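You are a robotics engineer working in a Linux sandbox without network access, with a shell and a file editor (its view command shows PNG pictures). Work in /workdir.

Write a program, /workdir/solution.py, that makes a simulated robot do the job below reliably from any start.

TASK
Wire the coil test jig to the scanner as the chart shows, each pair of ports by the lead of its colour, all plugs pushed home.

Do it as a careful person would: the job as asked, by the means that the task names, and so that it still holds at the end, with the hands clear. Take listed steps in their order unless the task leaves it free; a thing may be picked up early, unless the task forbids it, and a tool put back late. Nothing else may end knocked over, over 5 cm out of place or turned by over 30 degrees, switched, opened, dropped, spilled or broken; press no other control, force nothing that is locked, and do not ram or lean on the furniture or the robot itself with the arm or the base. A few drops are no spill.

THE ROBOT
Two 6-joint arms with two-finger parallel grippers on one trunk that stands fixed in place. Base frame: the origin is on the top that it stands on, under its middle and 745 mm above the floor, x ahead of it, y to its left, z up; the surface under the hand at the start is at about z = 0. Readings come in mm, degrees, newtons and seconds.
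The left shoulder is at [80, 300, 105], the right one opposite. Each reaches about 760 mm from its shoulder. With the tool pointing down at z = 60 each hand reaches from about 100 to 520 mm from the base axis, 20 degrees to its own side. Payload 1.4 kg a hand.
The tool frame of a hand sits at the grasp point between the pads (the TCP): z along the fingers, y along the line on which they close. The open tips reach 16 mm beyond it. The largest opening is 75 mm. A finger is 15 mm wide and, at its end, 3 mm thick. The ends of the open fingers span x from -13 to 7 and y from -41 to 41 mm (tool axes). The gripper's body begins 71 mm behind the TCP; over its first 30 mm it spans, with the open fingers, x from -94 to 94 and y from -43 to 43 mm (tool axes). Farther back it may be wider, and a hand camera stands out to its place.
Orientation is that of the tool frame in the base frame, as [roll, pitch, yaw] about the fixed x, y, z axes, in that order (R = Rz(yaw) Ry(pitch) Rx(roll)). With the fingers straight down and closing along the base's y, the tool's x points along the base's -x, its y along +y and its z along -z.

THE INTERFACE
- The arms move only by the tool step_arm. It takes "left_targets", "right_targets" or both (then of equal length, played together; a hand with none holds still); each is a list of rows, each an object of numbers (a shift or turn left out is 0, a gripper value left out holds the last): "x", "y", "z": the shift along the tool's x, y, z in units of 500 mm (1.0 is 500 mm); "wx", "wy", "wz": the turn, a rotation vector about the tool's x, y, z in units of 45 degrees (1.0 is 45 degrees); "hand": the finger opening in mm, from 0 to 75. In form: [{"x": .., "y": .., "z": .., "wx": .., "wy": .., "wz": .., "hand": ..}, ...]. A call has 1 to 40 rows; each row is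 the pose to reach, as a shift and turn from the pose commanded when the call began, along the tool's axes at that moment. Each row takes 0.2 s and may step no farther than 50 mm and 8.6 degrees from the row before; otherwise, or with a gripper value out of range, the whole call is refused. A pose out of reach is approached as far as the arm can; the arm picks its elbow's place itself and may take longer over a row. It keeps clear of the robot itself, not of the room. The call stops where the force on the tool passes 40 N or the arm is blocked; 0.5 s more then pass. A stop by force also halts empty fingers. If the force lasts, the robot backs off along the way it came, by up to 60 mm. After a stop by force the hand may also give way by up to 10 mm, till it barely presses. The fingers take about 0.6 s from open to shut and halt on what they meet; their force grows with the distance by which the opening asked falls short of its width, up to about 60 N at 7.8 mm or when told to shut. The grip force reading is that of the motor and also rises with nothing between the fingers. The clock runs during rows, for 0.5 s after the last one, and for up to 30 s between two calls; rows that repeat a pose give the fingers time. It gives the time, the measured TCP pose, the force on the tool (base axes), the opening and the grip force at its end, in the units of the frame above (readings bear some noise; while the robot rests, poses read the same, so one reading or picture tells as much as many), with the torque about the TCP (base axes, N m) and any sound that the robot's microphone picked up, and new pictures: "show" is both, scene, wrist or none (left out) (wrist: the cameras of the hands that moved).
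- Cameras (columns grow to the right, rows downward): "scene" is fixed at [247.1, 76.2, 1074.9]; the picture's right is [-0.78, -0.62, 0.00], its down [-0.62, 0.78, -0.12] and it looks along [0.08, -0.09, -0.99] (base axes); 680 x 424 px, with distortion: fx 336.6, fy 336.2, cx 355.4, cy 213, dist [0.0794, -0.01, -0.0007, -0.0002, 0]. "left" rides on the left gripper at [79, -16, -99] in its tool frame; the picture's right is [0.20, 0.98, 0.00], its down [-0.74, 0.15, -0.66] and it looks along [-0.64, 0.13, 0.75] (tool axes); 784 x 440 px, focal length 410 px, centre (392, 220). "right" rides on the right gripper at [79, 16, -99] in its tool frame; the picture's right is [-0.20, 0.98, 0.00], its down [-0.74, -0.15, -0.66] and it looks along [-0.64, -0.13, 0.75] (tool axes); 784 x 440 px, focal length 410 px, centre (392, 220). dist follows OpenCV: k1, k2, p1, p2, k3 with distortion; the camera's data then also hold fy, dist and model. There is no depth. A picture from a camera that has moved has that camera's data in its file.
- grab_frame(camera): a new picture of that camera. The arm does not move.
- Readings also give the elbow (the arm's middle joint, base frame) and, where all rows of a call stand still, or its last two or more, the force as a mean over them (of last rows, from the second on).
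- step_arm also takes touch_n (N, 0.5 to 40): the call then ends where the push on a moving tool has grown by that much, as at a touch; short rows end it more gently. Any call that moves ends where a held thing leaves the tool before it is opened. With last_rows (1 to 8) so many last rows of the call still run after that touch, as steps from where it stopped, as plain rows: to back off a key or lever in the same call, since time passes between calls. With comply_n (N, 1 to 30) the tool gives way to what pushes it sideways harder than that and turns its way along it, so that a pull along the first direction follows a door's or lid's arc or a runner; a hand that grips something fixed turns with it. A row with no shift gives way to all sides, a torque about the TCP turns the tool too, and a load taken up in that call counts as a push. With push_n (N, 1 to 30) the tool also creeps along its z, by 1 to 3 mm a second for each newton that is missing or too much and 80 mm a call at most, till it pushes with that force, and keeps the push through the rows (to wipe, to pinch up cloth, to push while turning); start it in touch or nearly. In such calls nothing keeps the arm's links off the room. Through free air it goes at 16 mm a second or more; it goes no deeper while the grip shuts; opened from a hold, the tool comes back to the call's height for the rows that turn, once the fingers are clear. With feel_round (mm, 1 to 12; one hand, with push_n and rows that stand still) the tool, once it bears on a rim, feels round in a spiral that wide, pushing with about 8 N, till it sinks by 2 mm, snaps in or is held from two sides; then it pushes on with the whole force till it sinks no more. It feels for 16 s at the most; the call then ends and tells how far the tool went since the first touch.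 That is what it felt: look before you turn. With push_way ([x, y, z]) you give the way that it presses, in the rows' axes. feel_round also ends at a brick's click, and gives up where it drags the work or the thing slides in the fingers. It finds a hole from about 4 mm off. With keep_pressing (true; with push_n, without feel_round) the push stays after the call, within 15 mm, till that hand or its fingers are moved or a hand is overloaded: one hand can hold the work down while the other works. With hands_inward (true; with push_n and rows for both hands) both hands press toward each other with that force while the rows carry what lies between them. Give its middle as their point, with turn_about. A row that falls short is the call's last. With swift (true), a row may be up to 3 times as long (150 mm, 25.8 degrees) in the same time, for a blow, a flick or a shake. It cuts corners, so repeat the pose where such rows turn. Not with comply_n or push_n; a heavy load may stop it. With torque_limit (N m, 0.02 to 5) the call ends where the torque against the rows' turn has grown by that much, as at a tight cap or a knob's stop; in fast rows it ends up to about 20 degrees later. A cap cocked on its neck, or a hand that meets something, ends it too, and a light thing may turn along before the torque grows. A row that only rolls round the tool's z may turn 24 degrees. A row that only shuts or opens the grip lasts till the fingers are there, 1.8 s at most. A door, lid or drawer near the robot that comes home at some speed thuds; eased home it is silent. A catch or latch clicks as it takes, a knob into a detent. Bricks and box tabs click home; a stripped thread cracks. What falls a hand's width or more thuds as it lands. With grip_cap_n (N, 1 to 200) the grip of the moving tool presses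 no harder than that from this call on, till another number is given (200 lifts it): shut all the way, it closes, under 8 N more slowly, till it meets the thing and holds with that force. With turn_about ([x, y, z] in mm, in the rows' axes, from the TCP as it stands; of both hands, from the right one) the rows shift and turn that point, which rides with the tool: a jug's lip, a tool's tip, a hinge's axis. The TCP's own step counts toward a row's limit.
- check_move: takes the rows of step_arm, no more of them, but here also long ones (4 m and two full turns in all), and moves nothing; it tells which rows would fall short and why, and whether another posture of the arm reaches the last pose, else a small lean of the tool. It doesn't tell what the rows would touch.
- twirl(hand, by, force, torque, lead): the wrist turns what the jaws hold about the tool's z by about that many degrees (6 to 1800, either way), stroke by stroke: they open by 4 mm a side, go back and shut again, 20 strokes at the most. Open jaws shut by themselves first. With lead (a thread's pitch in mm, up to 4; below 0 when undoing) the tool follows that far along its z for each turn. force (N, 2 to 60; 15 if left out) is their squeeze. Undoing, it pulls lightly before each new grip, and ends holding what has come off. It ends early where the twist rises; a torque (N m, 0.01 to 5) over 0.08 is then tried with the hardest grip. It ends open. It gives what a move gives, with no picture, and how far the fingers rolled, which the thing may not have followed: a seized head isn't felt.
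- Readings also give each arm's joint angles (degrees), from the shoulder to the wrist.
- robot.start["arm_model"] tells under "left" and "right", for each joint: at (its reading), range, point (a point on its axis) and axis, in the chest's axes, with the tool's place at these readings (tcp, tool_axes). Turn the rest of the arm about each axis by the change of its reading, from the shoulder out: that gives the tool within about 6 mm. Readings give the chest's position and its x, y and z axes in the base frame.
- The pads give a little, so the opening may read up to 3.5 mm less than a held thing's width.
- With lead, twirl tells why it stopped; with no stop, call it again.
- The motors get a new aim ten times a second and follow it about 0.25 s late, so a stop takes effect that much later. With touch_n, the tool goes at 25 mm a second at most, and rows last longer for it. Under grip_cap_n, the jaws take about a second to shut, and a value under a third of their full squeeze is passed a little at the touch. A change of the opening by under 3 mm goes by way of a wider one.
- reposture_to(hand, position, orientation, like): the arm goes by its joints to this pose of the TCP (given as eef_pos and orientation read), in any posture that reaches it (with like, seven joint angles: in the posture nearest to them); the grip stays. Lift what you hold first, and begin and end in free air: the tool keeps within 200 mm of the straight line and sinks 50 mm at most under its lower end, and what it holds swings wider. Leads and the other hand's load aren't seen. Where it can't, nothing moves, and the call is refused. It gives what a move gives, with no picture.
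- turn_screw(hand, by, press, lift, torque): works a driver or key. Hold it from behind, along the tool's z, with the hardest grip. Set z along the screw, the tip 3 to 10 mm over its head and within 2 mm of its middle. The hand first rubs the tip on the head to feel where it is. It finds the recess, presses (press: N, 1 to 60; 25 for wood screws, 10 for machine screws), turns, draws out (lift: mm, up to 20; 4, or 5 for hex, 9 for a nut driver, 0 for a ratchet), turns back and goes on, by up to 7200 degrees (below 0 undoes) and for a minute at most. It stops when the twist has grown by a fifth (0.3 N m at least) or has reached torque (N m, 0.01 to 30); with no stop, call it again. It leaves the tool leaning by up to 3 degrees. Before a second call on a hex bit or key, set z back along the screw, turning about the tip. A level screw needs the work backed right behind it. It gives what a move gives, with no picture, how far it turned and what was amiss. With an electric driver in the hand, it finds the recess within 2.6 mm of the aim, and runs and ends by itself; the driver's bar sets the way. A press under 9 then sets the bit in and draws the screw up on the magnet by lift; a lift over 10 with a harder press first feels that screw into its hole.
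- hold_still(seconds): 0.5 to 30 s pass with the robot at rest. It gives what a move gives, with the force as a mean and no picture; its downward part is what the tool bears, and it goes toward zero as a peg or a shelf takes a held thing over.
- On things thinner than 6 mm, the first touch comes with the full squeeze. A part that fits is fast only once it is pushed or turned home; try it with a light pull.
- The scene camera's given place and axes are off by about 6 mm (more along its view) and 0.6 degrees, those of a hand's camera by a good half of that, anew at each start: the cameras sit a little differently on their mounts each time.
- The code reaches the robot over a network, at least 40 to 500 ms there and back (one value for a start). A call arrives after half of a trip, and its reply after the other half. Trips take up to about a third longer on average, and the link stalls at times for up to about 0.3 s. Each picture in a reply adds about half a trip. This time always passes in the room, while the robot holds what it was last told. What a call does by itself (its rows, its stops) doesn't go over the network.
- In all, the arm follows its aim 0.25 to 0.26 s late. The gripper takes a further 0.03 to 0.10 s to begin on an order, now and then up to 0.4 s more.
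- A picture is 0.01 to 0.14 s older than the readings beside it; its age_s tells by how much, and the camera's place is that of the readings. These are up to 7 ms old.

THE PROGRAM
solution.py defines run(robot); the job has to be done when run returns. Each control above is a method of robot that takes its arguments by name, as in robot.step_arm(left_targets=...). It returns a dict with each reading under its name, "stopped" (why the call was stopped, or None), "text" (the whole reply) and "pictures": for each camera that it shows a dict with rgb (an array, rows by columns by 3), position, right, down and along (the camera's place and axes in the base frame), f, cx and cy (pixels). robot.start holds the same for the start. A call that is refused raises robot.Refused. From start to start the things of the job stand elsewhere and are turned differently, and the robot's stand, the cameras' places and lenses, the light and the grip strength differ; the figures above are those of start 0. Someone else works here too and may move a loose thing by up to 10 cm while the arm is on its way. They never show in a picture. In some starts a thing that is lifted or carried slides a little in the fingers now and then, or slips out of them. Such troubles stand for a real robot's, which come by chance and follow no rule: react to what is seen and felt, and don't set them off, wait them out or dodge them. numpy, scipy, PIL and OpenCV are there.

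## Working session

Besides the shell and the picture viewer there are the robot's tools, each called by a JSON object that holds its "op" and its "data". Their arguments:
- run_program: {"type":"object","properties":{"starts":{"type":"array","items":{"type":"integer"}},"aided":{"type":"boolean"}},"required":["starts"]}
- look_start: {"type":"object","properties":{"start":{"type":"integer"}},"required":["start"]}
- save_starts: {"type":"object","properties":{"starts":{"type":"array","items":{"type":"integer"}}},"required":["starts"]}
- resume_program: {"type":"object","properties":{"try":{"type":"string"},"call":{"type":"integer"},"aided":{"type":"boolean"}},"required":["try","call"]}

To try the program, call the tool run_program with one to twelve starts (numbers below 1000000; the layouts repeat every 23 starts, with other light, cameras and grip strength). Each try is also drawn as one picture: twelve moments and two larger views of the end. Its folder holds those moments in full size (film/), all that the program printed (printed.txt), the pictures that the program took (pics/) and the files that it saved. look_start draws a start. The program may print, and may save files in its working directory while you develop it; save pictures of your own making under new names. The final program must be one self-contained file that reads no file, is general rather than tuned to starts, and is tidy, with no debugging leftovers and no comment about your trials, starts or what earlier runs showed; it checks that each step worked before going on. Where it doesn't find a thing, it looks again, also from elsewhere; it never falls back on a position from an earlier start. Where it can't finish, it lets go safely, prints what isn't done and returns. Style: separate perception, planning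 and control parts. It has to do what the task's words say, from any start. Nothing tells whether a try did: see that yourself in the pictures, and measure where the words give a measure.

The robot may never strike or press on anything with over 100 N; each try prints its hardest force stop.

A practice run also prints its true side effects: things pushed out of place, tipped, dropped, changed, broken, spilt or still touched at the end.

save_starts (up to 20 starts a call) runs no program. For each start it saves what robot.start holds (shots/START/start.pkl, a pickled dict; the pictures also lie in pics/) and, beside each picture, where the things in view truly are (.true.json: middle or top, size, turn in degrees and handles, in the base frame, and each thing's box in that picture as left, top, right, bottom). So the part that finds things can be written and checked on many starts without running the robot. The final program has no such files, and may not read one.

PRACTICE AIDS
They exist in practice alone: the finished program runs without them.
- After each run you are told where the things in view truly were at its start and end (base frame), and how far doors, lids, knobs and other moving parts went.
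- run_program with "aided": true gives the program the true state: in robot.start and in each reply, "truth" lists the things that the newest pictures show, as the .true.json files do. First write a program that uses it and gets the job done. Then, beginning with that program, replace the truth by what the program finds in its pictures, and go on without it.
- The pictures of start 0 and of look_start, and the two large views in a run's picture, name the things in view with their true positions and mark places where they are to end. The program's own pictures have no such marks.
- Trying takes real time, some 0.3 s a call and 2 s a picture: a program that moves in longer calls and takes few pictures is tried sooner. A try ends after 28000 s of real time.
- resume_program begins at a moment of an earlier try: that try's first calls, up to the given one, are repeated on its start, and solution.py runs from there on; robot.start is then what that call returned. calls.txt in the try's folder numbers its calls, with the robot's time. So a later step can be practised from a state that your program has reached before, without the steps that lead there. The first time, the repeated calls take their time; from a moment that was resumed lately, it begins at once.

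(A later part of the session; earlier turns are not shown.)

```bash
cd /workdir; cat p/g_control.py p/i_job.py
```

```text
from f_plan import *


# ---------------------------------------------------------------------------------------------
# Control: the arms
# ---------------------------------------------------------------------------------------------

def read_pose(reply, hand):
    return Pose(reply[hand + "_eef_pos"], Rotation.from_euler("xyz", reply[hand + "_orientation"], degrees=True).as_matrix())


class Arm:
    """One arm. Its joints are soft and stick, so each is aimed beyond its goal by a lead that is learnt as it moves."""

    STIFFNESS = np.radians([80, 80, 80, 10, 10, 10]) * 1000
    """N mm for each degree by which a joint is held off its aim."""
    SCATTER = np.array([0.12, 0.28, 0.33, 0.25, 0.2, 0.2])
    """Degrees by which a joint that slips and sticks misses its goal."""

    def __init__(self, robot, hand):
        self.robot, self.hand = robot, hand
        start, picture = robot.start, robot.start["pictures"][hand]
        camera = Pose(picture["position"], Rotation.from_matrix(np.transpose([picture["right"], picture["down"], picture["along"]])).as_matrix())
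        self.model = ArmModel(Chain(start["arm_model"][hand], np.array(start["chest position"])), read_pose(start, hand).inv() @ camera)
        self.leads = np.array([[-1], [1]]) * [0.38, 1.05, 1.05, 1.0, 0.78, 0.62]
        self.going, self.heard = np.zeros(6), ""
        self.note(start)
        self.command = self.reading

    def note(self, reply):
        self.reading = read_pose(reply, self.hand)
        rough = np.array(reply[self.hand + "_joint angles"])[self.model.chain.used]
        exact = self.model.chain.inverse(self.reading, rough)
        self.q = rough if exact is None else exact
        self.opening = reply[self.hand + "_grip_width"]
        self.force = np.array(reply[self.hand + "_contact_force"]); self.torque = np.array(reply[self.hand + "_torque"]) #dev
        self.heard += str(reply.get("heard") or "")
        self.clock = reply["clock"] #dev
        self.picture = (reply.get("pictures") or {}).get(self.hand)

    @property
    def tool(self):
        return self.model.tool(self.q)

    def view(self):
        """The picture that came with the last move, or else a new one."""
        return View(self.picture or self.robot.grab_frame(camera=self.hand)["pictures"][self.hand], self.model, self.q, self.opening)

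    def take_up(self):
        """Makes the place where the arm has come to a stop the one from which it is commanded."""
        self.command = self.reading
        angles = Rotation.from_matrix(self.reading.R).as_euler("xyz", degrees=True)
        with contextlib.suppress(self.robot.Refused):
            self.note(self.robot.reposture_to(hand=self.hand, position=self.reading.p.tolist(), orientation=angles.tolist()))

    def lead(self, motion):
        """By how much the aims have to lie beyond the joints' goals for a motion; joints that stay are held midway."""
        return self.leads.mean(axis=0) + np.clip(motion / 0.06, -1, 1) * (self.leads[1] - self.leads[0]) / 2

    def aims_for(self, way):
        aims = [goal + self.lead(goal - before) for before, goal in zip([self.q] + way, way)]
        return aims + [aims[-1], aims[-1], way[-1] + self.lead(np.zeros(6))]

    def learn(self, before, goal):
        """Corrects the leads from where the joints came to rest after a free move from before to goal."""
        motion = goal - before
        for joint in np.nonzero(np.abs(motion) > 0.3)[0]:
            self.leads[int(motion[joint] > 0), joint] += 0.25 * np.clip(goal[joint] - self.q[joint], -0.6, 0.6)

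    def poses_for(self, aims):
        """The commanded poses, one for each row, that go through some aims."""
        poses = [self.command]
        for aim in aims:
            poses += poses[-1].steps_to(self.model.chain.forward(aim), 48, 8.5)
        return poses[1:]

    def rows_for(self, poses, opening):
        rows = []
        for pose in poses:
            step = self.command.inv() @ pose
            rows.append(dict(zip(("x", "y", "z", "wx", "wy", "wz"), np.r_[step.p / 500, turn_vector(step.R) / 45].tolist())))
            if opening is not None:
                rows[-1]["hand"] = float(opening)
        self.command = poses[-1]
        return rows

    def send(self, aims, opening=None, look=False):
        play({self: aims}, opening, look)

    def follow(self, way, opening=None, look=False, free=True):
        """Moves along a list of postures; free tells that it ends in free air."""
        before = ([self.q] + way)[-2]
        self.send(self.aims_for(way), opening, look)
        self.going = np.where(np.abs(way[-1] - before) > 0.06, np.sign(way[-1] - before), self.going)
        if free:
            self.learn(before, way[-1])

    def creep(self, way, look=False):
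        """Follows a way slowly, since it may end against something."""
        fine = []
        for before, after in zip([self.q] + way, way):
            length = np.linalg.norm(self.model.tool(after).p - self.model.tool(before).p)
            fine += list(np.linspace(before, after, int(length / 3.5) + 2)[1:])
        with contextlib.suppress(Bumped):
            self.follow(fine, look=look, free=False)

    def travel(self, way, opening=None, look=False, leg=np.inf):
        """Follows a way through free air in legs of some length; goes back by a leg if something holds the hand back."""
        places = np.array([self.model.tool(q).p for q in way])
        gone = np.cumsum(np.linalg.norm(np.diff([self.tool.p, *places], axis=0), axis=1))
        count = max(int(np.ceil(gone[-1] / leg)), 1)
        ends = sorted({*np.searchsorted(gone, gone[-1] * np.arange(1, count) / count) + 1, len(way)})
        for first, last in zip([0] + ends, ends):
            start = self.q
            if last < len(way):
                self.send(self.aims_for(way[first:last])[:-3], opening)
            else:
                self.follow(way[first:], opening, look)
            lag = np.linalg.norm(self.tool.p - places[last - 1]) #dev
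            if lag > 9: print("   lag", round(lag), last < len(way), flush=True) #dev
            if np.linalg.norm(self.tool.p - places[last - 1]) > 24:
                self.follow([start], free=False)
                raise Trouble("something holds the hand back")

    def grip(self, opening, bias=0.0):
        """Opens or shuts the fingers, with the joints held midway but for a bias."""
        self.send([self.q + self.lead(np.zeros(6)) + bias] * 4, opening)

    def correction(self, point, goal, weights=np.eye(3), turn_weight=0.5):
        """The posture that best brings a point of the tool to where it is at a goal pose. A joint that moves
        stops only roughly where it should, so only those move whose help is worth that."""
        weigh = np.eye(6) * turn_weight
        weigh[:3, :3] = weights
        J = weigh @ self.model.chain.jacobian(self.q * self.model.gains + self.model.offsets, point) * self.model.gains
        miss = weigh @ np.r_[goal(point) - self.tool(point), turn_vector(goal.R @ self.tool.R.T)]
        options = []
        for moving in itertools.product((0, 1), repeat=6):
            motion = np.linalg.solve((J * moving).T @ (J * moving) + 0.05 * np.eye(6), (J * moving).T @ miss)
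            scatter = (self.SCATTER * np.where(motion * self.going < 0, 1.4, 1) + np.maximum(1.5 * self.SCATTER - np.abs(motion), 0)) * moving
            options.append((np.sum((J @ motion - miss) ** 2) + np.sum((J * scatter) ** 2), motion))
        return self.q + min(options, key=lambda option: option[0])[1]

    def give(self, point, force):
        """By how much the joints yield when a point of the tool pushes with a force."""
        return np.degrees(self.model.chain.jacobian(self.q, point)[:3].T @ force) / self.STIFFNESS


def play(aims, opening=None, look=False):
    """Sends one or both arms through their lists of aims, so that they arrive together."""
    poses = {arm: arm.poses_for(way) for arm, way in aims.items()}
    count = max(map(len, poses.values()))
    poses = {arm: [arm.command] * (count - len(way)) + way for arm, way in poses.items()}
    robot = next(iter(aims)).robot
    for first in range(0, count, 40):
        rows = {arm.hand + "_targets": arm.rows_for(way[first:first + 40], opening) for arm, way in poses.items()}
        try:
            reply = robot.step_arm(**rows, show="wrist" if look and first + 40 >= count else "none")
        except robot.Refused as refusal:
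            reply = {**robot.hold_still(seconds=0.5), "stopped": refusal}
        short = "out of reach" in reply["text"]
        if short or reply["stopped"]: print("   !!", reply["stopped"], [(k, v) for k, v in reply.items() if "reach" in k]) #dev
        for arm in aims:
            arm.note(reply)
        astray = max(np.linalg.norm(arm.reading.p - arm.command.p) for arm in aims)
        for arm in aims if short or reply["stopped"] else ():
            arm.take_up()
        if reply["stopped"]:
            raise (Bumped if "force" in str(reply["stopped"]) else Trouble)(f"a move was stopped: {reply['stopped']}")
        if short and astray > 12:
            raise FellShort("a move fell short")
from h_skills import *


# ---------------------------------------------------------------------------------------------
# The job
# ---------------------------------------------------------------------------------------------

Look = collections.namedtuple("Look", "x y z heading tilt roll opening", defaults=(0, 0))
"""A pose of the left hand; the right hand takes its mirror image."""

REST = Look(280, 300, 155, -90, 5, opening=75)
CALIBRATION_LOOKS = [REST, Look(230, 200, 150, -60, 0, opening=75), Look(250, 200, 150, 0, 0), Look(290, 160, 190, 0, 35),
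                     Look(280, 170, 170, -12, 24), Look(300, 300, 190, -35, 35), Look(320, 140, 160, 20, 35), Look(320, 190, 170, 0, 35, -25)]
MORE_PANEL_LOOKS = [Look(290, 160, 190, -15, 35), Look(260, 150, 170, 10, 24), Look(270, 220, 180, -28, 28), Look(270, 260, 180, 10, 28),
                    Look(240, 140, 170, -20, 22)]
CHART_LOOKS = [Look(330, 170, 280, -15, 60), Look(320, 170, 255, 0, 52), Look(290, 160, 200, -20, 36), Look(330, 170, 240, 18, 48),
               Look(300, 200, 230, -38, 45)]
TABLE_LOOKS = [REST._replace(opening=0), Look(330, 160, 140, -90, 0, opening=75), Look(200, 160, 140, -90, 0, opening=75),
               Look(250, 200, 150, 0, 0), Look(200, 130, 150, -20, 0, opening=75), Look(300, 300, 150, 20, 0, opening=75),
               Look(210, 300, 150, 40, 0, opening=75)]


class Job:
    def __init__(self, robot):
        self.scene = Scene()
        self.arms = [Arm(robot, hand) for hand in HANDS]
        left, right = [Hand(arm, self.scene) for arm in self.arms]
        left.partner, right.partner = right, left
        self.hands = {"left": left, "right": right}
        self.planners = {name: hand.planner for name, hand in self.hands.items()}
        self.strategy = Strategy(self.planners, self.scene)

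    def say(self, *a): max(self.hands.values(), key=lambda w: w.arm.clock).say(*a) #dev

    def aims_for(self, look, planner):
        arm, side = planner.arm, SIDE[planner.arm.hand]
        goal = Pose((look.x, side * look.y, look.z), tool_axes(side * look.heading, look.tilt, side * look.roll))
        goal = next((lower for lower in (goal.shifted(-UP * by) for by in range(0, 50, 8)) if planner.reach(lower) is not None), goal)
        there = np.linalg.norm(arm.tool.p - goal.p) < 12 and np.linalg.norm(turn_vector(goal.R.T @ arm.tool.R)) < 6
        return [arm.q + arm.lead(np.zeros(6))] * 3 if there else arm.aims_for(planner.route(goal))

    def look(self, look):
        """Brings both hands to a look and gives their views."""
        for _ in range(3):
            with contextlib.suppress(FellShort):
                play({planner.arm: self.aims_for(look, planner) for planner in self.planners.values()}, look.opening, look=True)
                break
        return [arm.view() for arm in self.arms]

    def find_boxes(self):
        """Finds both boxes and calibrates the arms on them; gives the views that were taken."""
        views = [view for look in CALIBRATION_LOOKS for view in self.look(look)]
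        for look in MORE_PANEL_LOOKS + [None]:
            discover_panels(self.scene.panels, views[4:])
            if len(self.scene.panels) == 2 and calibrate(self.scene.panels, views):
                self.say("panels", [(n, p.pose.p.round(0), round(p.pose.heading, 1)) for n, p in self.scene.panels.items()], len(views)) #dev
                return views
            views += self.look(look) if look else []
        raise Trouble("the jig and the scanner were not both found")

    def read_chart(self, views):
        chart = Chart(self.scene.panels)
        for look in CHART_LOOKS + [None]:
            for view in views:
                chart.read(view)
            if chart.wiring():
                self.say("chart", all((w["jig"], w["scanner"]) == FIXED[c] for c, w in chart.wiring().items())) #dev
                return chart.wiring()
            views = self.look(look) if look else []
        raise Trouble("the chart could not be read")

    def prepare(self):
        for arm in self.arms:
            arm.take_up()
        self.scene.wiring = self.read_chart(self.find_boxes()[6:])

    def next_plug(self):
        """Looks over the table, from further places if need be, for a plug that something can be done with."""
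        self.scene.survey(self.look(REST))
        for look in TABLE_LOOKS + [None]:
            begun = [colour for colour in self.scene.wiring if len(self.scene.open_ends(colour)) == 1]
            self.say("loose", ' '.join(c[:3] + ''.join('(%d,%d,%d;%.2f)' % (*p.p[:2], p.heading, s) for p, s in f) for c, f in self.scene.loose.items() if f)) #dev
            if look is not TABLE_LOOKS[0] or all(self.scene.loose[colour] for colour in begun):
                for colour, plug in self.strategy.ranked_plugs():
                    step = self.strategy.plan(colour, plug)
                    if step:
                        return step.hand, colour, plug
                    self.say("no plan", colour, plug.p) #dev
            if look:
                self.scene.survey(self.look(look), afresh=False)
        return None

    def deal_with(self, name, colour, plug):
        """Has a hand look closely at a plug, then plugs it in or lays it at a better place."""
        step = Step(name, colour, plug, None)
        try:
            for looked in (False, True):
                plug = self.hands[name].inspect(colour, plug)
                step = self.strategy.plan(colour, plug) or step
                if step.hand == name or looked:
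                    break
                self.hands[name].make_way(plug)
                name = step.hand
            self.say("step", step.hand, colour, plug.p, plug.heading, step.box, step.stage and (step.stage.p[:2], round(step.stage.heading)), "CABLE" * step.by_cable, "crowd", crowding(self.scene, colour, plug), step.grip and step.grip.p) #dev
            self.carry_out(step)
        except NotThere:
            self.say("TROUBLE not there", colour, plug.p) #dev
            self.scene.phantoms.append((colour, plug.p))
        except Trouble as trouble:
            self.say("TROUBLE", trouble) #dev
            self.strategy.failed.append((step, plug.p))
            self.hands[step.hand].put_back()

    def carry_out(self, step):
        hand = self.hands[step.hand]
        if step.grip is None:
            raise Trouble("the plug cannot be gripped where it lies")
        self.strategy.last = step
        hand.pick_by_cable(step) if step.by_cable else hand.pick(step)
        if step.box:
            Insertion(hand, step.box).run()
            self.say("SEATED", step.colour, step.box) #dev
            self.scene.seated.add((step.colour, step.box))
        else:
            hand.lay(step.stage @ hand.held.inv(), -60 if step.by_cable else 110)

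    def wire(self):
        for _ in range(70):
            if len(self.scene.seated) == 2 * len(self.scene.wiring):
                break
            if max(a.clock for a in self.arms) > LIMIT: break #dev
            try:
                found = self.next_plug()
                if found:
                    self.deal_with(*found)
                elif self.scene.phantoms:
                    self.scene.phantoms.clear()
                else:
                    break
            except Trouble as trouble:
                self.say("TROUBLE outer", trouble) #dev
        for box, name in (("jig", "left"), ("scanner", "right")): #dev
            for back, side, z, tilt, swing in ((120, 50, 95, 5, 0), (120, -50, 95, 5, 0), (150, 60, 110, 15, -20), (150, -60, 110, 15, 20), (70, 0, 130, -10, 0)): #dev
                with contextlib.suppress(Trouble): self.hands[name].go(self.scene.panels[box].pose @ Pose((-back, side, z), tool_axes(swing, tilt)), 0, look=True); self.say("check", box) #dev
        self.look(REST)


def run(robot):
    import sys; sys.path.insert(0, '/workdir/src'); from rec import Rec; robot = Rec(robot); out, sys.stdout = sys.stdout, open('dev.txt', 'w', buffering=1) #dev
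    job = Job(robot)
    try:
        job.prepare()
        job.wire()
    except Trouble as trouble:
        print("Stopped:", trouble)
    sys.stdout = out; print('troubles', len(job.strategy.failed)) #dev
    print("seated", len(job.scene.seated))
LIMIT = 400 #dev
```

```bash
cd /workdir; cat p/h_skills.py
```

```text
from g_control import *


# ---------------------------------------------------------------------------------------------
# Control: what one arm does with a plug
# ---------------------------------------------------------------------------------------------

PIN_LENGTH = PIN_END - BARREL_HALF
PIN_TIP = np.array([PIN_END, 0.0, 0.0])


class Hand:
    """One arm with its camera. held is the pose, in the tool frame, of the plug that it holds."""

    def __init__(self, arm, scene):
        self.arm, self.scene, self.planner = arm, scene, Planner(arm, scene)
        self.partner = self.held = self.colour = self.origin = self.width = None
        self.away = Pose((262, 392 * SIDE[arm.hand], 160), tool_axes(-68 * SIDE[arm.hand], 5))

    def say(self, *a): print(f"{self.arm.clock:7.1f} #{self.arm.robot.n - 1} {self.arm.hand[0]}", *[np.round(x, 1) if isinstance(x, (np.ndarray, float)) else x for x in a], flush=True) #dev

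    def make_way(self, goal):
        """Gets out of the way if the other hand is to come near."""
        if np.linalg.norm(self.arm.tool.p - goal.p) < 340 and np.linalg.norm(self.arm.tool.p - self.away.p) > 25:
            self.arm.travel(self.planner.route(self.away))

    def go(self, goal, opening=None, look=False):
        """Goes to a pose by a clear way; a plug is carried in short legs, so that a snagged cable is felt in time."""
        leg = np.inf if self.held is None else 110
        self.partner.make_way(goal)
        try:
            self.arm.travel(self.planner.route(goal, self.held), opening, look, leg)
        except FellShort:
            self.partner.make_way(self.partner.arm.tool)
            self.arm.travel(self.planner.route(goal, self.held), opening, look, leg)

    def slide(self, goal, look=False, free=True):
        way = self.planner.line(self.arm.q, goal)
        if way is None:
            raise Trouble("a straight move is out of reach")
        (self.arm.travel if free else self.arm.creep)(way, look=look)

    def servo(self, point, goal, free=True, look=True, **weights):
        """A short move that brings a point of the tool to where it is at a goal pose."""
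        if np.linalg.norm(goal(point) - self.arm.tool(point)) > 22:
            self.slide(goal, look, free)
        else:
            (self.arm.follow if free else self.arm.creep)([self.arm.correction(point, goal, **weights)], look=look)

    def rise(self, by, look=False):
        """Lifts the hand by a shift, or by as much of it as the arm can."""
        ways = (self.planner.line(self.arm.q, self.arm.tool.shifted(share * np.asarray(by))) for share in (1, 0.6, 0.3))
        self.arm.follow(next(filter(None, ways), [self.arm.q]), look=look)

    def inspect(self, colour, plug):
        """The exact pose of a loose plug, from a look steeply down on it."""
        pose = self.planner.look_pose(plug.p, plug.heading)
        if pose is None:
            return plug
        self.go(pose, 40, look=True)
        view = self.arm.view()
        masks = colour_masks(view)
        self.scene.map_cables(view, masks)
        found = self.scene.plugs_in(view, colour, masks)
        self.say("inspect", [(p.p.round(0).tolist(), round(p.heading), round(float(s), 2)) for p, s in found]) #dev
        if not found:
            raise NotThere("the plug is not where it was seen")
        return max(found, key=lambda item: item[1] - np.linalg.norm(item[0].p - plug.p) / 60)[0]

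    def come_round(self, plug, grip):
        """Lowers the open fingers round a plug under the camera's watch; gives the plug's pose as last seen."""
        self.go((plug @ grip).shifted(UP * 25), GRIP_OPENING, look=True)
        reach = 8
        for tries_left in range(7, -1, -1):
            view = self.arm.view()
            seen, share = track_plug(view, colour_masks(view)[self.colour], plug, reach)
            moved = plug.inv()(seen.p) #dev
            if share > 0.3:
                plug, reach = Pose.level(*seen.p, seen.heading), 4
            elif reach > 4:
                raise Trouble("the plug is not under the fingers")
            along, across, height = plug.inv()(self.arm.tool(TOE)) - grip(TOE)
            self.say("track", moved, "share", round(share, 2), "miss", np.array([along, across, height])) #dev
            in_line = abs(along) < 3.5 and abs(across) < 4
            if in_line and height < (3.2 if tries_left > 4 else 5.5):
                return plug
            down = height < 15 and (in_line or height > 6) and abs(across) < 5
            self.servo(TOE, (plug @ grip).shifted(UP * (0.5 if down else 11)), free=not down)
        raise Trouble("the fingers do not get round the plug")

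    def close_on(self, held, widths):
        """Shuts the fingers, with their tips bearing lightly on the table, on a thing of a width between two bounds."""
        lower = self.arm.correction(TOE, self.arm.tool.shifted(-UP * 6)) - self.arm.q
        self.arm.grip(0, bias=0.25 * lower + 0.6 * (self.arm.lead(lower) - self.arm.lead(0 * lower)))
        self.say("gripped", self.arm.opening) #dev
        if not widths[0] < self.arm.opening < widths[1]:
            self.let_go()
            raise Trouble("the fingers did not close on the one thing alone")
        self.held, self.origin, self.width = held, self.arm.tool, self.arm.opening

    def pick(self, step):
        """Takes a plug by its barrel and lifts it, out from under any cable that lies over its pin."""
        self.colour = step.colour
        plug = self.come_round(step.plug, step.grip)
        held = self.arm.tool.inv() @ plug
        pitch = turn_vector(step.grip.R @ held.R)[1]
        self.close_on(Pose(held.p * [1, 0, 1], step.grip.R.T @ turn([0, pitch, 0])) @ Pose((-1.5, 0, 0)), (9.5, 12.5))
        back = self.arm.tool.shifted(plug.R @ [-30, 0, 8])
        if self.scene.cover(plug(PIN_ROOM)[None], but=self.colour)[0] > 0.08 and self.planner.fits(back, 4.0):
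            self.say("draw back") #dev
            self.slide(back)
        self.rise(UP * 35, look=True)
        self.check_hold(self.arm.view())

    def pick_by_cable(self, step):
        self.colour, tool = step.colour, step.plug @ step.grip
        self.go(tool.shifted(UP * 25), 19)
        self.servo(TOE, tool.shifted(UP * 10), look=False)
        self.slide(tool.shifted(-UP * 2), free=False)
        self.close_on(step.grip.inv(), (0.8, 5.5))
        self.rise(UP * 25, look=True)
        self.check_hold(self.arm.view(), measure=False)

    def check_hold(self, view=None, measure=True):
        """Makes sure that the plug is still held, and nothing else with it; notes how it sits if a view shows that well."""
        if self.arm.opening < 0.6 * self.width:
            self.held = None
            raise Trouble("the plug slipped out of the fingers")
        if view:
            masks = colour_masks(view)
            if fingers_fouled(view, masks, self.colour):
                raise Trouble("another cable is caught in the fingers")
            held, share = held_plug(view, masks[self.colour], self.held) if measure else (None, 0)
            if measure: self.say("  held", (self.held.inv() @ held)(PIN_TIP) - PIN_TIP, turn_vector(self.held.R.T @ held.R), "share", round(share, 2), "w", self.arm.opening, "foul", int(view.foul)) #dev
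            if share > 0.33:
                self.held = held

    def let_go(self, opening=GRIP_OPENING):
        self.arm.grip(opening)
        self.held = None
        self.rise(UP * 30)

    def lay(self, tool, run=0):
        """Lays the held plug on the table, with the tool at a pose. It is drawn there lengthwise,
        by up to a run, so that its cable does not swing it round."""
        starts = [tool @ self.held @ Pose((-run * share, 0, 20)) @ self.held.inv() for share in (1, 0.75, 0.5, 0.25, 0)]
        self.go(next((pose for pose in starts if self.planner.fits(pose, 10.0)), starts[-1]))
        self.check_hold()
        if run:
            self.slide(tool.shifted(UP * 15))
        self.slide(tool.shifted(UP * 1.5), free=False)
        self.let_go(30)

    def put_back(self):
        """Lays what the hand holds where it came from, or failing that lets go of it low over the table."""
        if self.held is not None:
            with contextlib.suppress(Trouble):
                self.lay(self.origin)
        if self.held is not None:
            lows = (self.arm.tool.shifted(UP * (height - self.arm.tool(TOE)[2])) for height in (8, 25, 45))
            with contextlib.suppress(Trouble):
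                self.slide(next((low for low in lows if self.planner.clearance(low, self.held) > 4), self.arm.tool), free=False)
            self.let_go(30)


class Aim:
    """Where a port's hole may truly be, seen from where the pictures put it, given the tries that missed it."""

    OFFSETS = np.array(list(itertools.product(np.arange(-6, 6.1, 0.5), repeat=2)))
    CATCH = 1.7

    def __init__(self):
        self.odds = (1 + np.sum((self.OFFSETS / [1.3, 2.0]) ** 2, axis=1) / 4) ** -3

    def catches(self, offsets):
        return 1 / (1 + (np.linalg.norm(np.atleast_2d(offsets)[:, None] - self.OFFSETS, axis=2) / self.CATCH) ** 6)

    def best(self):
        return self.OFFSETS[np.argmax(self.catches(self.OFFSETS) @ self.odds)]

    def missed(self, offsets):
        self.odds *= 1 - 0.9 * self.catches(offsets).max(axis=0)


class Insertion:
    """Plugs the plug that a hand holds into its port of a box."""

    NOSE_DOWN = 1.5
    """A held plug's outline makes it seem to point lower than it does, by about this angle."""

    def __init__(self, hand, box):
        self.hand, self.arm, self.box, self.panel = hand, hand.arm, box, hand.scene.panels[box]
        self.aim, self.drift, self.face_depth = Aim(), np.zeros(2), 1.0

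    @property
    def port(self):
        return self.hand.scene.home(self.hand.colour, self.box) @ Pose((BARREL_HALF, 0, 0))

    def tip(self):
        """The pin's tip: its depth in the port and its offset from the port's middle."""
        return self.port.inv()(self.arm.tool(self.hand.held(PIN_TIP)))

    def pose(self, depth, offset=(0, 0), R=None):
        return Pose.placing(self.hand.held(PIN_TIP), self.port([depth, *offset]), self.in_line() if R is None else R)

    def in_line(self):
        """The tool's axes that put the pin as well in line with the port as the box leaves room for."""
        lean = turn_vector(self.hand.held.R.T @ PORT_GRIP.R.T) + [0, self.NOSE_DOWN, 0]
        for most in np.arange(12, -7, -1.5):
            R = self.port.R @ turn(np.clip(lean, [-4, -7, -4], [4, most, 4])) @ PORT_GRIP.R
            if self.hand.planner.clearance(self.pose(PIN_LENGTH, R=R)) > 2:
                break
        if abs(lean[1] - np.clip(lean[1], -7, most)) > 4:
            raise Trouble("the plug sits askew in the fingers")
        return R

    def face_port(self):
        """Carries the plug to where the camera shows the panel, and finds that again."""
        poses = [self.pose(-gap, (0, rise)) for gap, rise in ((95, 28), (70, 28), (45, 20), (70, 50))]
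        for pose in [pose for pose in poses if self.hand.planner.reach(pose) is not None]:
            self.hand.go(pose, look=True)
            view = self.arm.view()
            self.hand.check_hold(view)
            before = self.panel.pose #dev
            if self.panel.locate(view, widely=True):
                self.hand.say("panel", before.inv()(self.panel.pose.p), turn_vector(before.R.T @ self.panel.pose.R)) #dev
                return
        raise Trouble(f"the {self.box} is not in sight")

    def line_up(self, gaps, offset):
        """Brings the pin's tip close before its port, by gaps that get smaller."""
        for gap in gaps:
            self.hand.servo(self.hand.held(PIN_TIP), self.pose(-gap, offset + [0, 3 * (gap > 20)]),
                            weights=np.diag([0.5, 1, 1]) @ self.port.R.T, turn_weight=1.5 if gap > 10 else 0.7)
            view = self.arm.view()
            self.hand.check_hold(view if gap > 10 else None)
            found = self.panel.locate(view, widely=gap > 10)
            if not found and gap > 20:
                raise Trouble(f"the {self.box} is not in sight")
            tip = self.tip()
            self.hand.say("line", gap, "tip", tip, "lean", turn_vector(self.arm.tool.R @ self.in_line().T), "found" if found else "NOT FOUND") #dev
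            if tip[0] > -8 and np.linalg.norm(tip[1:] - offset) < 1.8:
                break

    def press(self, depth, offset, force, R, leans=()):
        """Aims the pin at a depth and presses with a further force, by way of some leans; gives where the tip gets to."""
        def posture(at, lean=(0, 0)):
            q = self.hand.planner.reach(self.pose(at, offset, turn(self.port.R @ [0, *lean]) @ R), self.arm.q, margin=0.0)
            if q is None:
                raise Trouble("the port is out of reach")
            return q

        beyond = self.arm.lead(posture(depth + 2) - posture(depth)) + self.arm.give(self.hand.held(PIN_TIP), force * self.port.R[:, 0])
        self.arm.send([posture(depth, lean) + beyond for lean in [*leans, (0, 0)]])
        self.hand.say("  push", depth, force, len(leans), self.tip(), "F", self.arm.force, "lean", turn_vector(self.arm.tool.R @ self.in_line().T), self.arm.opening, self.arm.heard) #dev
        self.hand.check_hold()
        return self.tip()

    def enters(self, offset):
        """Feels whether the pin goes into the hole, steering it toward an offset on the way."""
        R, path = self.arm.tool.R, []
        for depth, force in ((-1.5, 0), (1, 0), (3.5, 0), (6.5, 1.5), (9.5, 3), (12, 4)):
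            for _ in range(3 if depth < 2 else 1):
                path.append(self.press(depth, offset + self.drift, force, R))
                miss = path[-1][1:] - offset
                self.drift = np.clip(self.drift - 0.6 * miss * (np.abs(miss) > 1) * (depth < 5), -6, 6)
                if np.linalg.norm(miss) < 2.2:
                    break
            if path[-1][0] > self.face_depth + 6.5:
                return True
            if depth - path[-1][0] > 7:
                break
        self.face_depth = max(min(self.face_depth, path[-1][0] - 1.5), -4)
        self.aim.missed([tip[1:] for tip in path if tip[0] > path[-1][0] - 1.5])
        return False

    def snaps_home(self):
        """Pushes a pin that has entered on, rocking it where it sticks, until it is heard to snap in."""
        start = tip = self.tip()
        R, force, stalls = self.in_line(), 4.0, 0
        self.arm.heard = ""
        while stalls < 6 and tip[0] < start[0] + 17:
            leans = [(1.5 + stalls / 2) * np.array([np.cos(a), np.sin(a)]) for a in np.radians(range(0, 361, 60))] if stalls > 1 else []
            before, tip = tip, self.press(tip[0] + 3, start[1:], force, R, leans)
            if "snap" in self.arm.heard:
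                return True
            stalls += tip[0] - before[0] < 1.3
            force = min(force + (2.5 if force < 7 or tip[0] - before[0] < 1.3 else 0), 13)
        self.aim.missed([start[1:]])
        return False

    def draw_out(self, gap):
        """Takes the pin straight back to a gap before the panel."""
        self.arm.send([self.arm.q + self.arm.lead(np.zeros(6))])
        depth = self.tip()[0]
        if depth > -gap + 5:
            self.hand.slide(self.arm.tool.shifted(self.port.R[:, 0] * (-gap - depth)), free=False)

    def goes_home(self):
        gaps, pushes = (32, 15, 5, 5), 0
        for _ in range(9):
            offset = self.aim.best()
            self.line_up(gaps, offset)
            entered = self.enters(offset)
            if entered and self.snaps_home():
                return True
            self.hand.say("MISSED", offset, entered) #dev
            pushes += entered
            if pushes > 2:
                break
            if entered:
                self.draw_out(14)
            gaps = (13, 5, 5)
        return False

    def run(self):
        """Ends with the plug home and let go, or else raises Trouble with the plug clear of the port."""
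        self.face_port()
        self.arm.heard = ""
        try:
            home = self.goes_home()
        except Trouble as trouble:
            self.hand.say("in port:", trouble) #dev
            home = "snap" in self.arm.heard and self.tip()[0] > PIN_LENGTH - 8
        if not home:
            self.draw_out(25) if self.hand.held is not None else self.hand.let_go()
            raise Trouble("the plug does not go home")
        self.arm.grip(20)
        self.hand.held = None
        self.hand.rise(self.port.R @ [-10, 0, 28])
```

```bash
cd /workdir; sed -n 1,120p p/b_panel.py; cat build.py ed.py replay.py evo.py dev.py; cat ev.sh
```

```text
from a_base import *


# ---------------------------------------------------------------------------------------------
# Perception: views
# ---------------------------------------------------------------------------------------------

class View:
    """A hand camera's picture with the state of its arm."""

    def __init__(self, picture, model, q, opening):
        self.rgb, self.model, self.q, self.opening = np.asarray(picture["rgb"]), model, q, opening
        self.K = np.array([[picture["f"], 0, picture["cx"] - 0.5], [0, picture.get("fy", picture["f"]), picture["cy"] - 0.5], [0, 0, 1]])
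        if np.any(picture.get("dist", 0)):
            self.rgb = cv2.undistort(self.rgb, self.K, np.array(picture["dist"], float))
        self.grey = cv2.cvtColor(self.rgb, cv2.COLOR_RGB2GRAY)
        self.place()

    def place(self):
        """Takes over the present calibration."""
        self.tool = self.model.tool(self.q)
        self.camera = self.tool @ self.model.mount
        self.to_camera = self.camera.inv()

    def pixels(self, points):
        seen = self.to_camera(points)
        return seen[..., :2] / np.maximum(seen[..., 2:], 1.0) * self.K[[0, 1], [0, 1]] + self.K[:2, 2]

    def on_level(self, pixels, height):
        """Where the rays through pixels meet a level plane; rays that miss it end far away."""
        rays = np.c_[pixels, np.ones(len(pixels))] @ np.linalg.inv(self.K).T @ self.camera.R.T
        return self.camera.p + rays * ((self.camera.p[2] - height) / np.maximum(-rays[:, 2:], 1e-3))

    def sheet(self, image, corner, across, down, size):
        """The image on a plane whose pixel (u, v) lies at corner + u * across + v * down; 0 where unseen."""
        H = self.K @ np.column_stack([self.to_camera.R @ across, self.to_camera.R @ down, self.to_camera(corner)])
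        flat = cv2.warpPerspective(image, H, size, flags=cv2.INTER_LINEAR | cv2.WARP_INVERSE_MAP)
        flat[H[2, 0] * np.arange(size[0]) + H[2, 1] * np.arange(size[1])[:, None] + H[2, 2] < 1] = 0
        return flat

    def outline(self, solids):
        """Mask of convex solids, each given by its corners."""
        mask = np.zeros(self.grey.shape, np.uint8)
        for corners in solids:
            seen = self.to_camera(corners)
            ahead, behind = seen[seen[:, 2] >= 5], seen[seen[:, 2] < 5]
            if len(ahead):
                cuts = [a + (b - a) * (a[2] - 5) / (a[2] - b[2]) for a in ahead for b in behind]
                hull = cv2.convexHull(self.pixels(self.camera(np.array(list(ahead) + cuts))).astype(np.float32))
                cv2.fillConvexPoly(mask, np.round(hull * 8).astype(np.int32), 1, shift=3)
        return mask

    def unhidden(self, solids=(), margin=3):
        """1 where neither the gripper nor one of some further solids hides the picture, else 0."""
        body = list(itertools.product((-94, 0), (-45, 45), (-70, -90)))
        solids = [*solids, *map(self.tool, [body, *finger_solids(self.opening)])]
        return 1 - cv2.dilate(self.outline(solids), np.ones((2 * margin + 1,) * 2, np.uint8)).astype(np.float32)

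    def behind_fingers(self, points):
        """Which of some points close to the fingers are hidden by them."""
        spots = self.tool.inv()(points)
        x, y, z = (spots[:, None] + np.linspace(0.02, 0.5, 30)[:, None] * (self.model.mount.p - spots)[:, None]).T
        depth, front, thickness = np.transpose(FINGER_SECTIONS[::-1])
        outward = np.abs(y) - max(self.opening / 2, BARREL_RADIUS)
        within = (outward > -0.6) & (outward < np.interp(z, depth, thickness) + 1.5) & (x > np.interp(z, depth, front) - 1)
        return (within & (x < TOE[0] + 1) & (z < TOE[2] + 1)).any(axis=0)


def sample(image, pixels):
    """Interpolated values of an image at an array of pixels; 0 outside."""
    spots = np.asarray(pixels, np.float32).reshape(-1, pixels.shape[-2], 2)
    return cv2.remap(image, spots, None, cv2.INTER_LINEAR).reshape(pixels.shape[:-1] + image.shape[2:])


def summit(scores):
    """Height and place, finer than a pixel, of the top of a score map; no height if it is on the edge."""
    _, height, _, (u, v) = cv2.minMaxLoc(scores)
    if not (0 < u < scores.shape[1] - 1 and 0 < v < scores.shape[0] - 1):
        return 0.0, np.array([u, v], float)
    rows = scores[v, u - 1:u + 2], scores[v - 1:v + 2, u]
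    return height, np.array([u, v]) + [0.5 * (a - c) / min(a - 2 * b + c, -1e-9) for a, b, c in rows]


def local_peaks(scores, floor, spacing, most):
    """The highest local maxima of a map over a floor, as rows of (u, v)."""
    v, u = np.nonzero((scores > floor) & (scores >= cv2.dilate(scores, np.ones((spacing, spacing), np.uint8))))
    return np.c_[u, v][np.argsort(-scores[v, u])[:most]]


# ---------------------------------------------------------------------------------------------
# Perception: the two front panels and the calibration of the arms
# ---------------------------------------------------------------------------------------------

class Face:
    """A view's picture laid flat on the plane of a panel."""

    def __init__(self, view, pose, scale, half_width, half_height):
        self.scale, self.middle = scale, np.array([half_width, half_height]) * scale
        plane = pose([0, half_width, half_height]), -pose.R[:, 1] / scale, -pose.R[:, 2] / scale
        self.lay = lambda image: view.sheet(image, *plane, tuple(int(2 * m + 1) for m in self.middle))
        self.grey, self.seen = self.lay(view.grey.astype(np.float32)), self.lay(view.unhidden())

    def spot(self, points):
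        return self.middle - np.asarray(points)[..., 1:] * self.scale

    def point(self, spots):
        return np.insert((self.middle - spots) / self.scale, 0, 0.0, axis=-1)

    def patch(self, point, half, image=None):
        size = 2 * int(half * self.scale) + 1
        return cv2.getRectSubPix(self.grey if image is None else image, (size, size), tuple(self.spot(point)))

    def shows(self, point, half):
        return self.patch(point, half, self.seen).mean() > 0.93

    def match(self, template, near, reach):
        """How well and where a template fits best within reach of a point."""
        scores = cv2.matchTemplate(self.patch(near, (len(template) // 2) / self.scale + reach), template, cv2.TM_CCOEFF_NORMED)
        height, spot = summit(scores)
        return height, self.point(self.spot(near) + spot - len(scores) // 2)
import sys,glob,re
dev='dev' in sys.argv
out=[]
for f in sorted(glob.glob('/workdir/p/?_*.py')):
    for l in open(f):
        if re.match(r'from [a-z]_\w+ import \*',l): continue
        if l.rstrip().endswith('#dev') and not dev: continue
        out.append(l)
s=''.join(out)
s=re.sub(r'\n{4,}','\n\n\n',s); s=re.sub(r'\n\n\n+(    )',r'\n\n\1',s)
for a in sys.argv[1:]:
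    if '=' in a: s+=a+'\n'
open('/workdir/solution.py','w').write(s); compile(s,'solution.py','exec'); print(len(s.splitlines()),'lines')
def edit(f,*pairs):
    s=open('/workdir/p/'+f).read()
    for a,b in pairs:
        if isinstance(a,tuple):
            i=s.index(a[0]); j=s.index(a[1],i) if a[1] else len(s); s=s[:i]+b+s[j:]
        else:
            assert s.count(a)==1,(a,s.count(a)); s=s.replace(a,b)
    open('/workdir/p/'+f,'w').write(s)
"""calibrated views of a run"""
from t10 import *
from e_scene import *
import os,pickle
def calibrated(run,ids,ncal=11):
    f=f'/workdir/runs/{run}/cal.pkl'
    if not os.path.exists(f):
        V,M,L=views(run,range(1,ncal+1)); vs=[V[k] for k in sorted(V)]; P={}
        discover_panels(P,vs[4:]); calibrate(P,vs)
        for p in P.values(): p.first_sighting=None; p.face.lay=None
        pickle.dump(({h:M[h].errors for h in HANDS},P),open(f,'wb'))
    e,P=pickle.load(open(f,'rb'))
    V,M,L=views(run,ids)
    for h in HANDS: M[h].set_errors(e[h])
    for v in V.values(): v.place()
    return V,M,P,L
"""top-down mosaics at the REST surveys of a run: evo.py RUN first last step"""
from replay import *
import re
def top(vs,k,yc,w=720,h=400):
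    out=np.zeros((int(h*k),int(w*k),3),np.float32); W=np.zeros(out.shape[:2],np.float32)+1e-6
    for v in vs:
        a=([490,yc+w/2,3.],[0,-1/k,0],[-1/k,0,0],out.shape[1::-1])
        im=v.sheet(v.rgb,*a).astype(np.float32); m=v.sheet(v.unhidden(),*a)
        r,c=np.mgrid[:out.shape[0],:out.shape[1]]/k
        d=np.hypot(490-r-v.camera.p[0],yc+w/2-c-v.camera.p[1]); ww=m*np.exp(-d/10)*1e12
        out+=im*ww[...,None]; W+=ww
    return (out/W[...,None]).astype(np.uint8)
def surveys(run):
    t=open(f'runs/{run}/dev.txt').read().split('\n'); ids=[]; prev=False
    for l in t:
        m=re.search(r'([\d.]+) #(\d+) \w loose',l)
        if m and not prev: ids.append((int(m[2]),float(m[1])))
        prev=bool(m)
    return ids
if __name__=='__main__':
    run=sys.argv[1]; S=surveys(run); S=eval('S['+sys.argv[2]+']'); k=float(sys.argv[3]) if len(sys.argv)>3 else .66
    V,M,P,L=calibrated(run,[i for i,_ in S]); yc=(P['jig'].pose.p[1]+P['scanner'].pose.p[1])/2*.6; ims=[]
    for i,t in S:
        im=gam(top([v for kk,v in V.items() if kk[0]==i],k,yc),.8).copy(); cv2.putText(im,f'#{i} {t:.0f}s',(3,14),0,.5,(255,0,255),1); ims.append(im)
    save('a',grid(ims,int(1930//ims[0].shape[1])))
import sys; sys.path[:0]=['/workdir/p','/workdir']
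from tools import *
from a_base import *
import b_panel
np.set_printoptions(suppress=True,linewidth=220,precision=2)
SURV=[0,1,2,3,5,7,10,12,14,16,19,21]
def rpose(r,h): return Pose(r[h+'_eef_pos'],Rotation.from_euler('xyz',r[h+'_orientation'],degrees=True).as_matrix())
def views(run,ids=None,models=None):
    L=read(run,ids); st=L[0][2]; V={}
    if 'arm_model' not in st: st['arm_model']=load(int(run.split('start')[1])%23)['arm_model']
    if models is None:
        models={}
        for h in HANDS:
            p=st['pictures'][h]; C=Pose(p['position'],Rotation.from_matrix(np.array([p['right'],p['down'],p['along']]).T).as_matrix())
            models[h]=ArmModel(Chain(st['arm_model'][h],np.array([0,0,105.])),rpose(st,h).inv()@C)
    for i,(n,k,r) in enumerate(L):
        if 'left_eef_pos' in r: last=r
        if ids is not None and i not in ids: continue
        for h,p in (r.get('pictures') or {}).items():
            if h in HANDS:
                m=models[h]; q=m.chain.inverse(rpose(last,h),np.array(last[h+'_joint angles'])[m.chain.used])
                V[i,h]=b_panel.View(p,m,q,last[h+'_grip_width'])
    return V,models,L
def up(im): return np.ascontiguousarray(im[::-1,::-1])
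def survey(s,run=None,ids=None):
    import pickle
    e,P=pickle.load(open('/workdir/cal.pkl','rb'))[s]
    V,M,L=views(run or f'015_start{s}',ids)
    for h in HANDS: M[h].set_errors(e[h])
    for v in V.values(): v.place()
    return V,M,P
#!/bin/bash
# events of a run
for r in "$@"; do echo "== $r"; grep -E "${P:-step|SEATED|TROUBLE|MISSED|!!|no plan|Stopped|NOT|lag|in port|draw back|UNSEAT|Trace|Error}" runs/$r/dev.txt | sed -E 's/np.float64//g; s/array//g; s/ +/ /g; s/None //g; s/\[ /[/g; s/ \]/]/g; s/; the commanded pose.*//' | sed -E "s#(crowd [0-9]\.[0-9][0-9]?).*#\1#; s#step (left|right) ##" | uniq | cut -c1-${W:-125}; done
```

```bash
cd /workdir; cat w9.py tools.py; sed -n 120,330p p/b_panel.py; ls runs | tail -30; nproc; free -g
```

```text
from evo import *
ims=[]
for s in SURV:
    V,M,P=survey(s)
    im=gam(top([v for v in V.values() if v.camera.R[2,2]<-.6],.64,20,1000,440),.8).copy(); cv2.putText(im,f'{s}',(3,14),0,.5,(255,0,255),1); ims.append(im)
save('a',grid(ims,3))
import pickle, json, numpy as np, cv2
def load(s): return pickle.load(open(f'/workdir/shots/{s}/start.pkl','rb'))
def truth(s): return json.load(open(f'/workdir/shots/{s}/pics/000_scene.true.json'))['things']
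def save(name,rgb): cv2.imwrite(f'/workdir/v/{name}.png',np.ascontiguousarray(rgb[...,::-1]))
def grid(ims,n):
    h=max(i.shape[0] for i in ims); w=max(i.shape[1] for i in ims)
    rows=(len(ims)+n-1)//n
    out=np.zeros((rows*h,n*w,3),np.uint8)
    for k,i in enumerate(ims):
        out[k//n*h:k//n*h+i.shape[0],k%n*w:k%n*w+i.shape[1]]=i
    return out
def pic(run,n,c):
    im=cv2.imread(f'/workdir/runs/{run}/pics/{n:03d}_{c}.png')[...,::-1]
    return im if c=='scene' else im[::-1,::-1]
def zoom(im,x0,y0,x1,y1,k): return cv2.resize(np.ascontiguousarray(im[y0:y1,x0:x1]),None,fx=k,fy=k,interpolation=cv2.INTER_CUBIC)
def gam(im,g=0.6): return (255*(im/255.)**g).astype(np.uint8)
import sys; sys.path.insert(0,'/workdir/src')
from rec import read
def sheet(run,ids=None,cams=('left','right'),k=1,crop=None,n=3,name='a'):
    L=read(run,ids); ims=[]
    for i,(nm,kw,o) in enumerate(L):
        if ids is not None and i not in ids: continue
        for c,p in (o.get('pictures') or {}).items():
            if c in cams and (i or ids):
                im=p['rgb'] if c=='scene' else p['rgb'][::-1,::-1]
                if crop: im=im[crop[1]:crop[3],crop[0]:crop[2]]
                im=cv2.resize(np.ascontiguousarray(im),None,fx=k,fy=k,interpolation=cv2.INTER_AREA if k<1 else cv2.INTER_CUBIC); cv2.putText(im,f'{i}{c[0]}',(5,20),0,.7,(255,0,255),2); ims.append(im)
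    save(name,grid(ims,n))
        return height, self.point(self.spot(near) + spot - len(scores) // 2)


def ring_template(name, scale):
    """A port as it looks on the light jig or the dark scanner."""
    half = int(10 * scale)
    radius = np.hypot(*np.mgrid[-half:half + 1, -half:half + 1])
    ring, hole = (np.clip(r * scale - radius + 0.5, 0, 1) for r in (7.3, 2.2))
    return cv2.GaussianBlur((-ring - 0.7 * hole if name == "jig" else ring - hole).astype(np.float32), (0, 0), 0.4 * scale)


def find_port_row(view, name):
    """Pixels of a box's ports from left to right, if the view shows all of them."""
    plane = Pose((view.camera.p[0] + 270, view.camera.p[1], PORT_HEIGHT))
    face = Face(view, plane, 2.0, 430, 90)
    scores = np.zeros_like(face.grey)
    for size in (0.68, 0.82, 1.0, 1.2):
        template = ring_template(name, face.scale * size)
        half = len(template) // 2
        scores = np.maximum(scores, np.pad(cv2.matchTemplate(face.grey, template, cv2.TM_CCOEFF_NORMED), half))
    spots = local_peaks(scores * face.seen, 0.62, 15, 60)
    best, row = 0.0, None
    for first, last in itertools.permutations(spots, 2):
        step = (last - first) / (PORT_COUNT - 1)
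        if 0.6 < step[0] / (PORT_PITCH * face.scale) < 1.35 and abs(step[1]) < 0.25 * step[0]:
            misses = np.abs(first + np.outer(range(PORT_COUNT), step) - spots[:, None]) / (step[0] * np.array([0.25, 0.04]))
            misses = misses.max(axis=2)
            found = spots[misses.argmin(axis=0)]
            height = scores[found[:, 1], found[:, 0]].mean()
            if misses.min(axis=0).max() < 1 and height > max(best, 0.75):
                best, row = height, found
    return None if row is None else view.pixels(plane(face.point(row)))


class Panel:
    """The front of a box: where it stands, and marks (ports and lettering) by which it is found again."""

    MARK_HALF, SCALE = 10, 3.0

    def __init__(self, name, view, row):
        self.name = name
        self.pose = Pose.level(view.camera.p[0] + 270, view.camera.p[1], PORT_HEIGHT, 0)
        self.pose = self.fit(view, PORTS, row, freedom=(300, 300, 15, 3, 3, 20))[0]
        self.marks = self.face = self.first_sighting = None

    def fit(self, view, points, pixels, freedom=(30, 30, 2, 0.5, 0.5, 6), start=None):
        """The pose that brings points of the panel to their pixels, and each point's miss."""
        start = start or self.pose
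        level = Pose.level(*start.p[:2], PORT_HEIGHT, start.heading)
        misses = lambda change: view.pixels(level.nudged(change)(points)) - pixels
        change = robust_fit(lambda x: misses(x).ravel() / 0.3, freedom)
        return level.nudged(change), np.linalg.norm(misses(change), axis=1)

    def centre_rings(self, view, pose):
        """The ports that a view shows, and their exact pixels."""
        face = Face(view, pose, self.SCALE, 150, 50)
        template = ring_template(self.name, self.SCALE)
        matches = [face.match(template, port, 4) for port in PORTS]
        good = [height > 0.8 and face.shows(point, 8) for height, point in matches]
        return PORTS[good], view.pixels(pose([point for _, point in matches]))[good]

    def learn(self, view):
        """Takes the look of the marks from a view; tells whether it showed the whole panel well."""
        ports, pixels = self.centre_rings(view, self.pose)
        if len(ports) < PORT_COUNT:
            return False
        pose = self.fit(view, ports, pixels, freedom=(30, 30, 2, 0.1, 0.1, 6))[0]
        self.first_sighting = view, self, ports, pixels
        self.face = Face(view, pose, self.SCALE, 150, 50)
        title = np.array([[0, y, -27.0] for y in range(110, -30, -17)])
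        places = np.vstack([PORTS + [0, 0, LABEL_RISE], PORTS, title])
        patches = [self.face.patch(place, self.MARK_HALF) for place in places]
        lively = 0.3 * np.median([patch.std() for patch in patches[:PORT_COUNT]])
        self.marks = [(place, patch) for place, patch in zip(places, patches)
                      if patch.std() > lively and self.face.shows(place, self.MARK_HALF)]
        return sum(place[2] == LABEL_RISE for place, _ in self.marks) == PORT_COUNT

    def match_marks(self, view, pose, reach):
        """The marks that are seen near where a pose puts them, and their pixels."""
        face = Face(view, pose, self.SCALE, 150, 50)
        points, seen = [], []
        for place, template in self.marks:
            height, point = face.match(template, place, reach)
            if height > 0.78 and face.shows(point, self.MARK_HALF - 2):
                points.append(place)
                seen.append(point)
        return np.reshape(points, (-1, 3)), view.pixels(pose(np.reshape(seen, (-1, 3))))

    def vote_shift(self, view, pose, reach):
        """The pose, shifted in its plane to where most of the lettering fits."""
        face = Face(view, pose, 1.5, 125 + reach, 65)
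        votes = 0
        for place, template in self.marks:
            if place[2] != 0:
                small = cv2.resize(template, (31, 31), interpolation=cv2.INTER_AREA)
                area = cv2.getRectSubPix(face.grey, (31 + 3 * reach, 31 + 60), tuple(face.spot(place)))
                scores = np.clip(cv2.matchTemplate(area, small, cv2.TM_CCOEFF_NORMED) - 0.5, 0, 1) ** 2
                votes = votes + cv2.dilate(scores, np.ones((7, 13), np.uint8))
        spot = summit(cv2.GaussianBlur(votes, (0, 0), 2))[1]
        return pose @ Pose(np.r_[0, (np.array(votes.shape[::-1]) // 2 - spot) / face.scale])

    def follow(self, view, pose):
        """The panel's pose with the marks and pixels that show it, starting from a close guess; or None."""
        for reach in (7, 2):
            points, pixels = self.match_marks(view, pose, reach)
            if len(points) < 4:
                return None
            pose, misses = self.fit(view, points, pixels, start=pose)
        points, pixels = points[misses < 1.2], pixels[misses < 1.2]
        if len(points) < 5 or np.count_nonzero(points[:, 2]) < 3 or np.ptp(points[:, 1]) < 1.5 * PORT_PITCH:
            return None
        return pose, points, pixels

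    def search(self, view, widely):
        """Like follow, from where the panel was; widely, also from other distances and headings."""
        changes = [(0, 0)] + widely * list(itertools.product((0, -25, 25, -50, 50, -75, 75, -100, 100), (0, -15, 15)))[1:]
        best = None
        for depth, heading in changes:
            guess = self.pose.nudged(np.array([depth, 0, 0, 0, 0, heading]))
            found = self.follow(view, self.vote_shift(view, guess, 120 if widely else 16))
            if found and (not best or len(found[1]) > len(best[1])):
                best = found
            if best and len(best[1]) >= 10:
                break
        return best if best and len(best[1]) >= (7 if widely else 5) else None

    def locate(self, view, widely=False):
        """Brings the pose up to date from a view; tells whether the panel was found."""
        found = self.search(view, False) or (widely and self.search(view, True))
        if found:
            self.pose = found[0]
        return bool(found)

    def corners(self, margin=0.0):
        sizes = (0, BOX_DEPTH), (-BOX_HALF_WIDTH, BOX_HALF_WIDTH), (-PORT_HEIGHT, BOX_HEIGHT[self.name] - PORT_HEIGHT)
        return self.pose(list(itertools.product(*[(low - margin, high + margin) for low, high in sizes])))


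def find_toes(views):
    """The fingertips' places in the tool frame and their pixels, from views with the same opening."""
    view = views[0]
    brightest = np.max([each.rgb.max(axis=2) / np.percentile(each.grey, 90) for each in views], axis=0)
    parts = cv2.connectedComponents((brightest < 0.5).astype(np.uint8), connectivity=4)[1]
    toes = []
    for y in (-view.opening / 2 - 1.5, view.opening / 2 + 1.5) if view.opening > 20 else (0.0,):
        toe = TOE + [0, y, 0]
        expected, root = view.pixels(view.tool([toe, toe + [-14, 0.1 * y, -26]]))
        finger = parts[int(root[1]), int(root[0])]
        spots = np.argwhere(parts == finger)[:, ::-1]
        near = spots[np.linalg.norm(spots - expected, axis=1) < 32]
        if finger and len(near) > 30:
            reach = near @ unit(expected - root)
            toes.append((view, toe, near[reach > reach.max() - 2].mean(axis=0)))
    return toes


def adjust(models, panels, sightings, toes):
    """Fits the arm models and the panels' poses to all sightings; gives each one's miss in pixels."""
    views = list({id(item[0]): item[0] for item in sightings + toes}.values())
    split = len(models) * len(ArmModel.SPREAD)
    before = [Pose.level(*panel.pose.p[:2], PORT_HEIGHT, panel.pose.heading) for panel in panels]

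    def misses(x):
        for model, errors in zip(models, np.split(x[:split], len(models))):
            model.set_errors(errors)
        for panel, pose, (dx, dy, heading) in zip(panels, before, x[split:].reshape(-1, 3)):
            panel.pose = pose @ Pose.level(dx, dy, 0, heading)
        for view in views:
            view.place()
        return [view.pixels(panel.pose(points)) - pixels for view, panel, points, pixels in sightings]

    def costs(x):
        marks = [np.r_[miss.mean(axis=0), (miss - miss.mean(axis=0)).ravel() / 0.6] for miss in misses(x)]
        return np.concatenate(marks + [(view.pixels(view.tool(toe)) - pixel) / 0.6 for view, toe, pixel in toes])

    spread = np.r_[np.tile(ArmModel.SPREAD, len(models)), np.tile([100, 100, 20], len(panels))]
    start = np.concatenate([model.errors for model in models] + [np.zeros(3 * len(panels))])
    return np.array([np.linalg.norm(miss, axis=1).mean() for miss in misses(robust_fit(costs, spread, start, 3, 4.0))])


def discover_panels(panels, views):
    """Adds the panels that are not known yet and whose whole row of ports shows in one of the views."""
    for name, view in itertools.product(BOX_HEIGHT, views):
        row = None if name in panels else find_port_row(view, name)
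        if row is not None:
            panel = Panel(name, view, row)
            if panel.learn(view):
                panels[name] = panel


def calibrate(panels, views):
    """Calibrates the arms from views of the panels and the fingertips; tells whether all fits together."""
    models = list({id(view.model): view.model for view in views}.values())
    toes = []
    for model, is_open in itertools.product(models, (True, False)):
        alike = [view for view in views if view.model is model and (view.opening > 20) == is_open]
        toes += find_toes(alike) if len(alike) > 1 else []
    sightings = [panel.first_sighting for panel in panels.values()]
    adjust(models, list(panels.values()), sightings, toes)
    for reach in (50, 16, 16):
        for panel in panels.values():
            panel.learn(panel.first_sighting[0])
        found = [(view, panel, panel.follow(view, panel.vote_shift(view, panel.pose, reach))) for view in views for panel in panels.values()]
        sightings = [(view, panel, *seen[1:]) for view, panel, seen in found if seen and len(seen[1]) >= 7]
        misses = adjust(models, list(panels.values()), sightings, toes)
    counts = [sum(view.model is model for view, *_ in sightings) for model in models]
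    return min(counts) >= 4 and np.percentile(misses, 80) < 5
015_start10
015_start12
015_start14
015_start16
015_start19
015_start2
015_start21
015_start3
015_start5
015_start7
016_start0
016_start10
016_start16
016_start2
017_start0
017_start12
017_start2
017_start21
018_start0
018_start12
018_start2
018_start21
019_start0
019_start12
019_start2
019_start21
020_start12
020_start16
020_start3
020_start8
2
               total        used        free      shared  buff/cache   available
Mem:               3           0           3           0           0           3
Swap:              0           0           0
```

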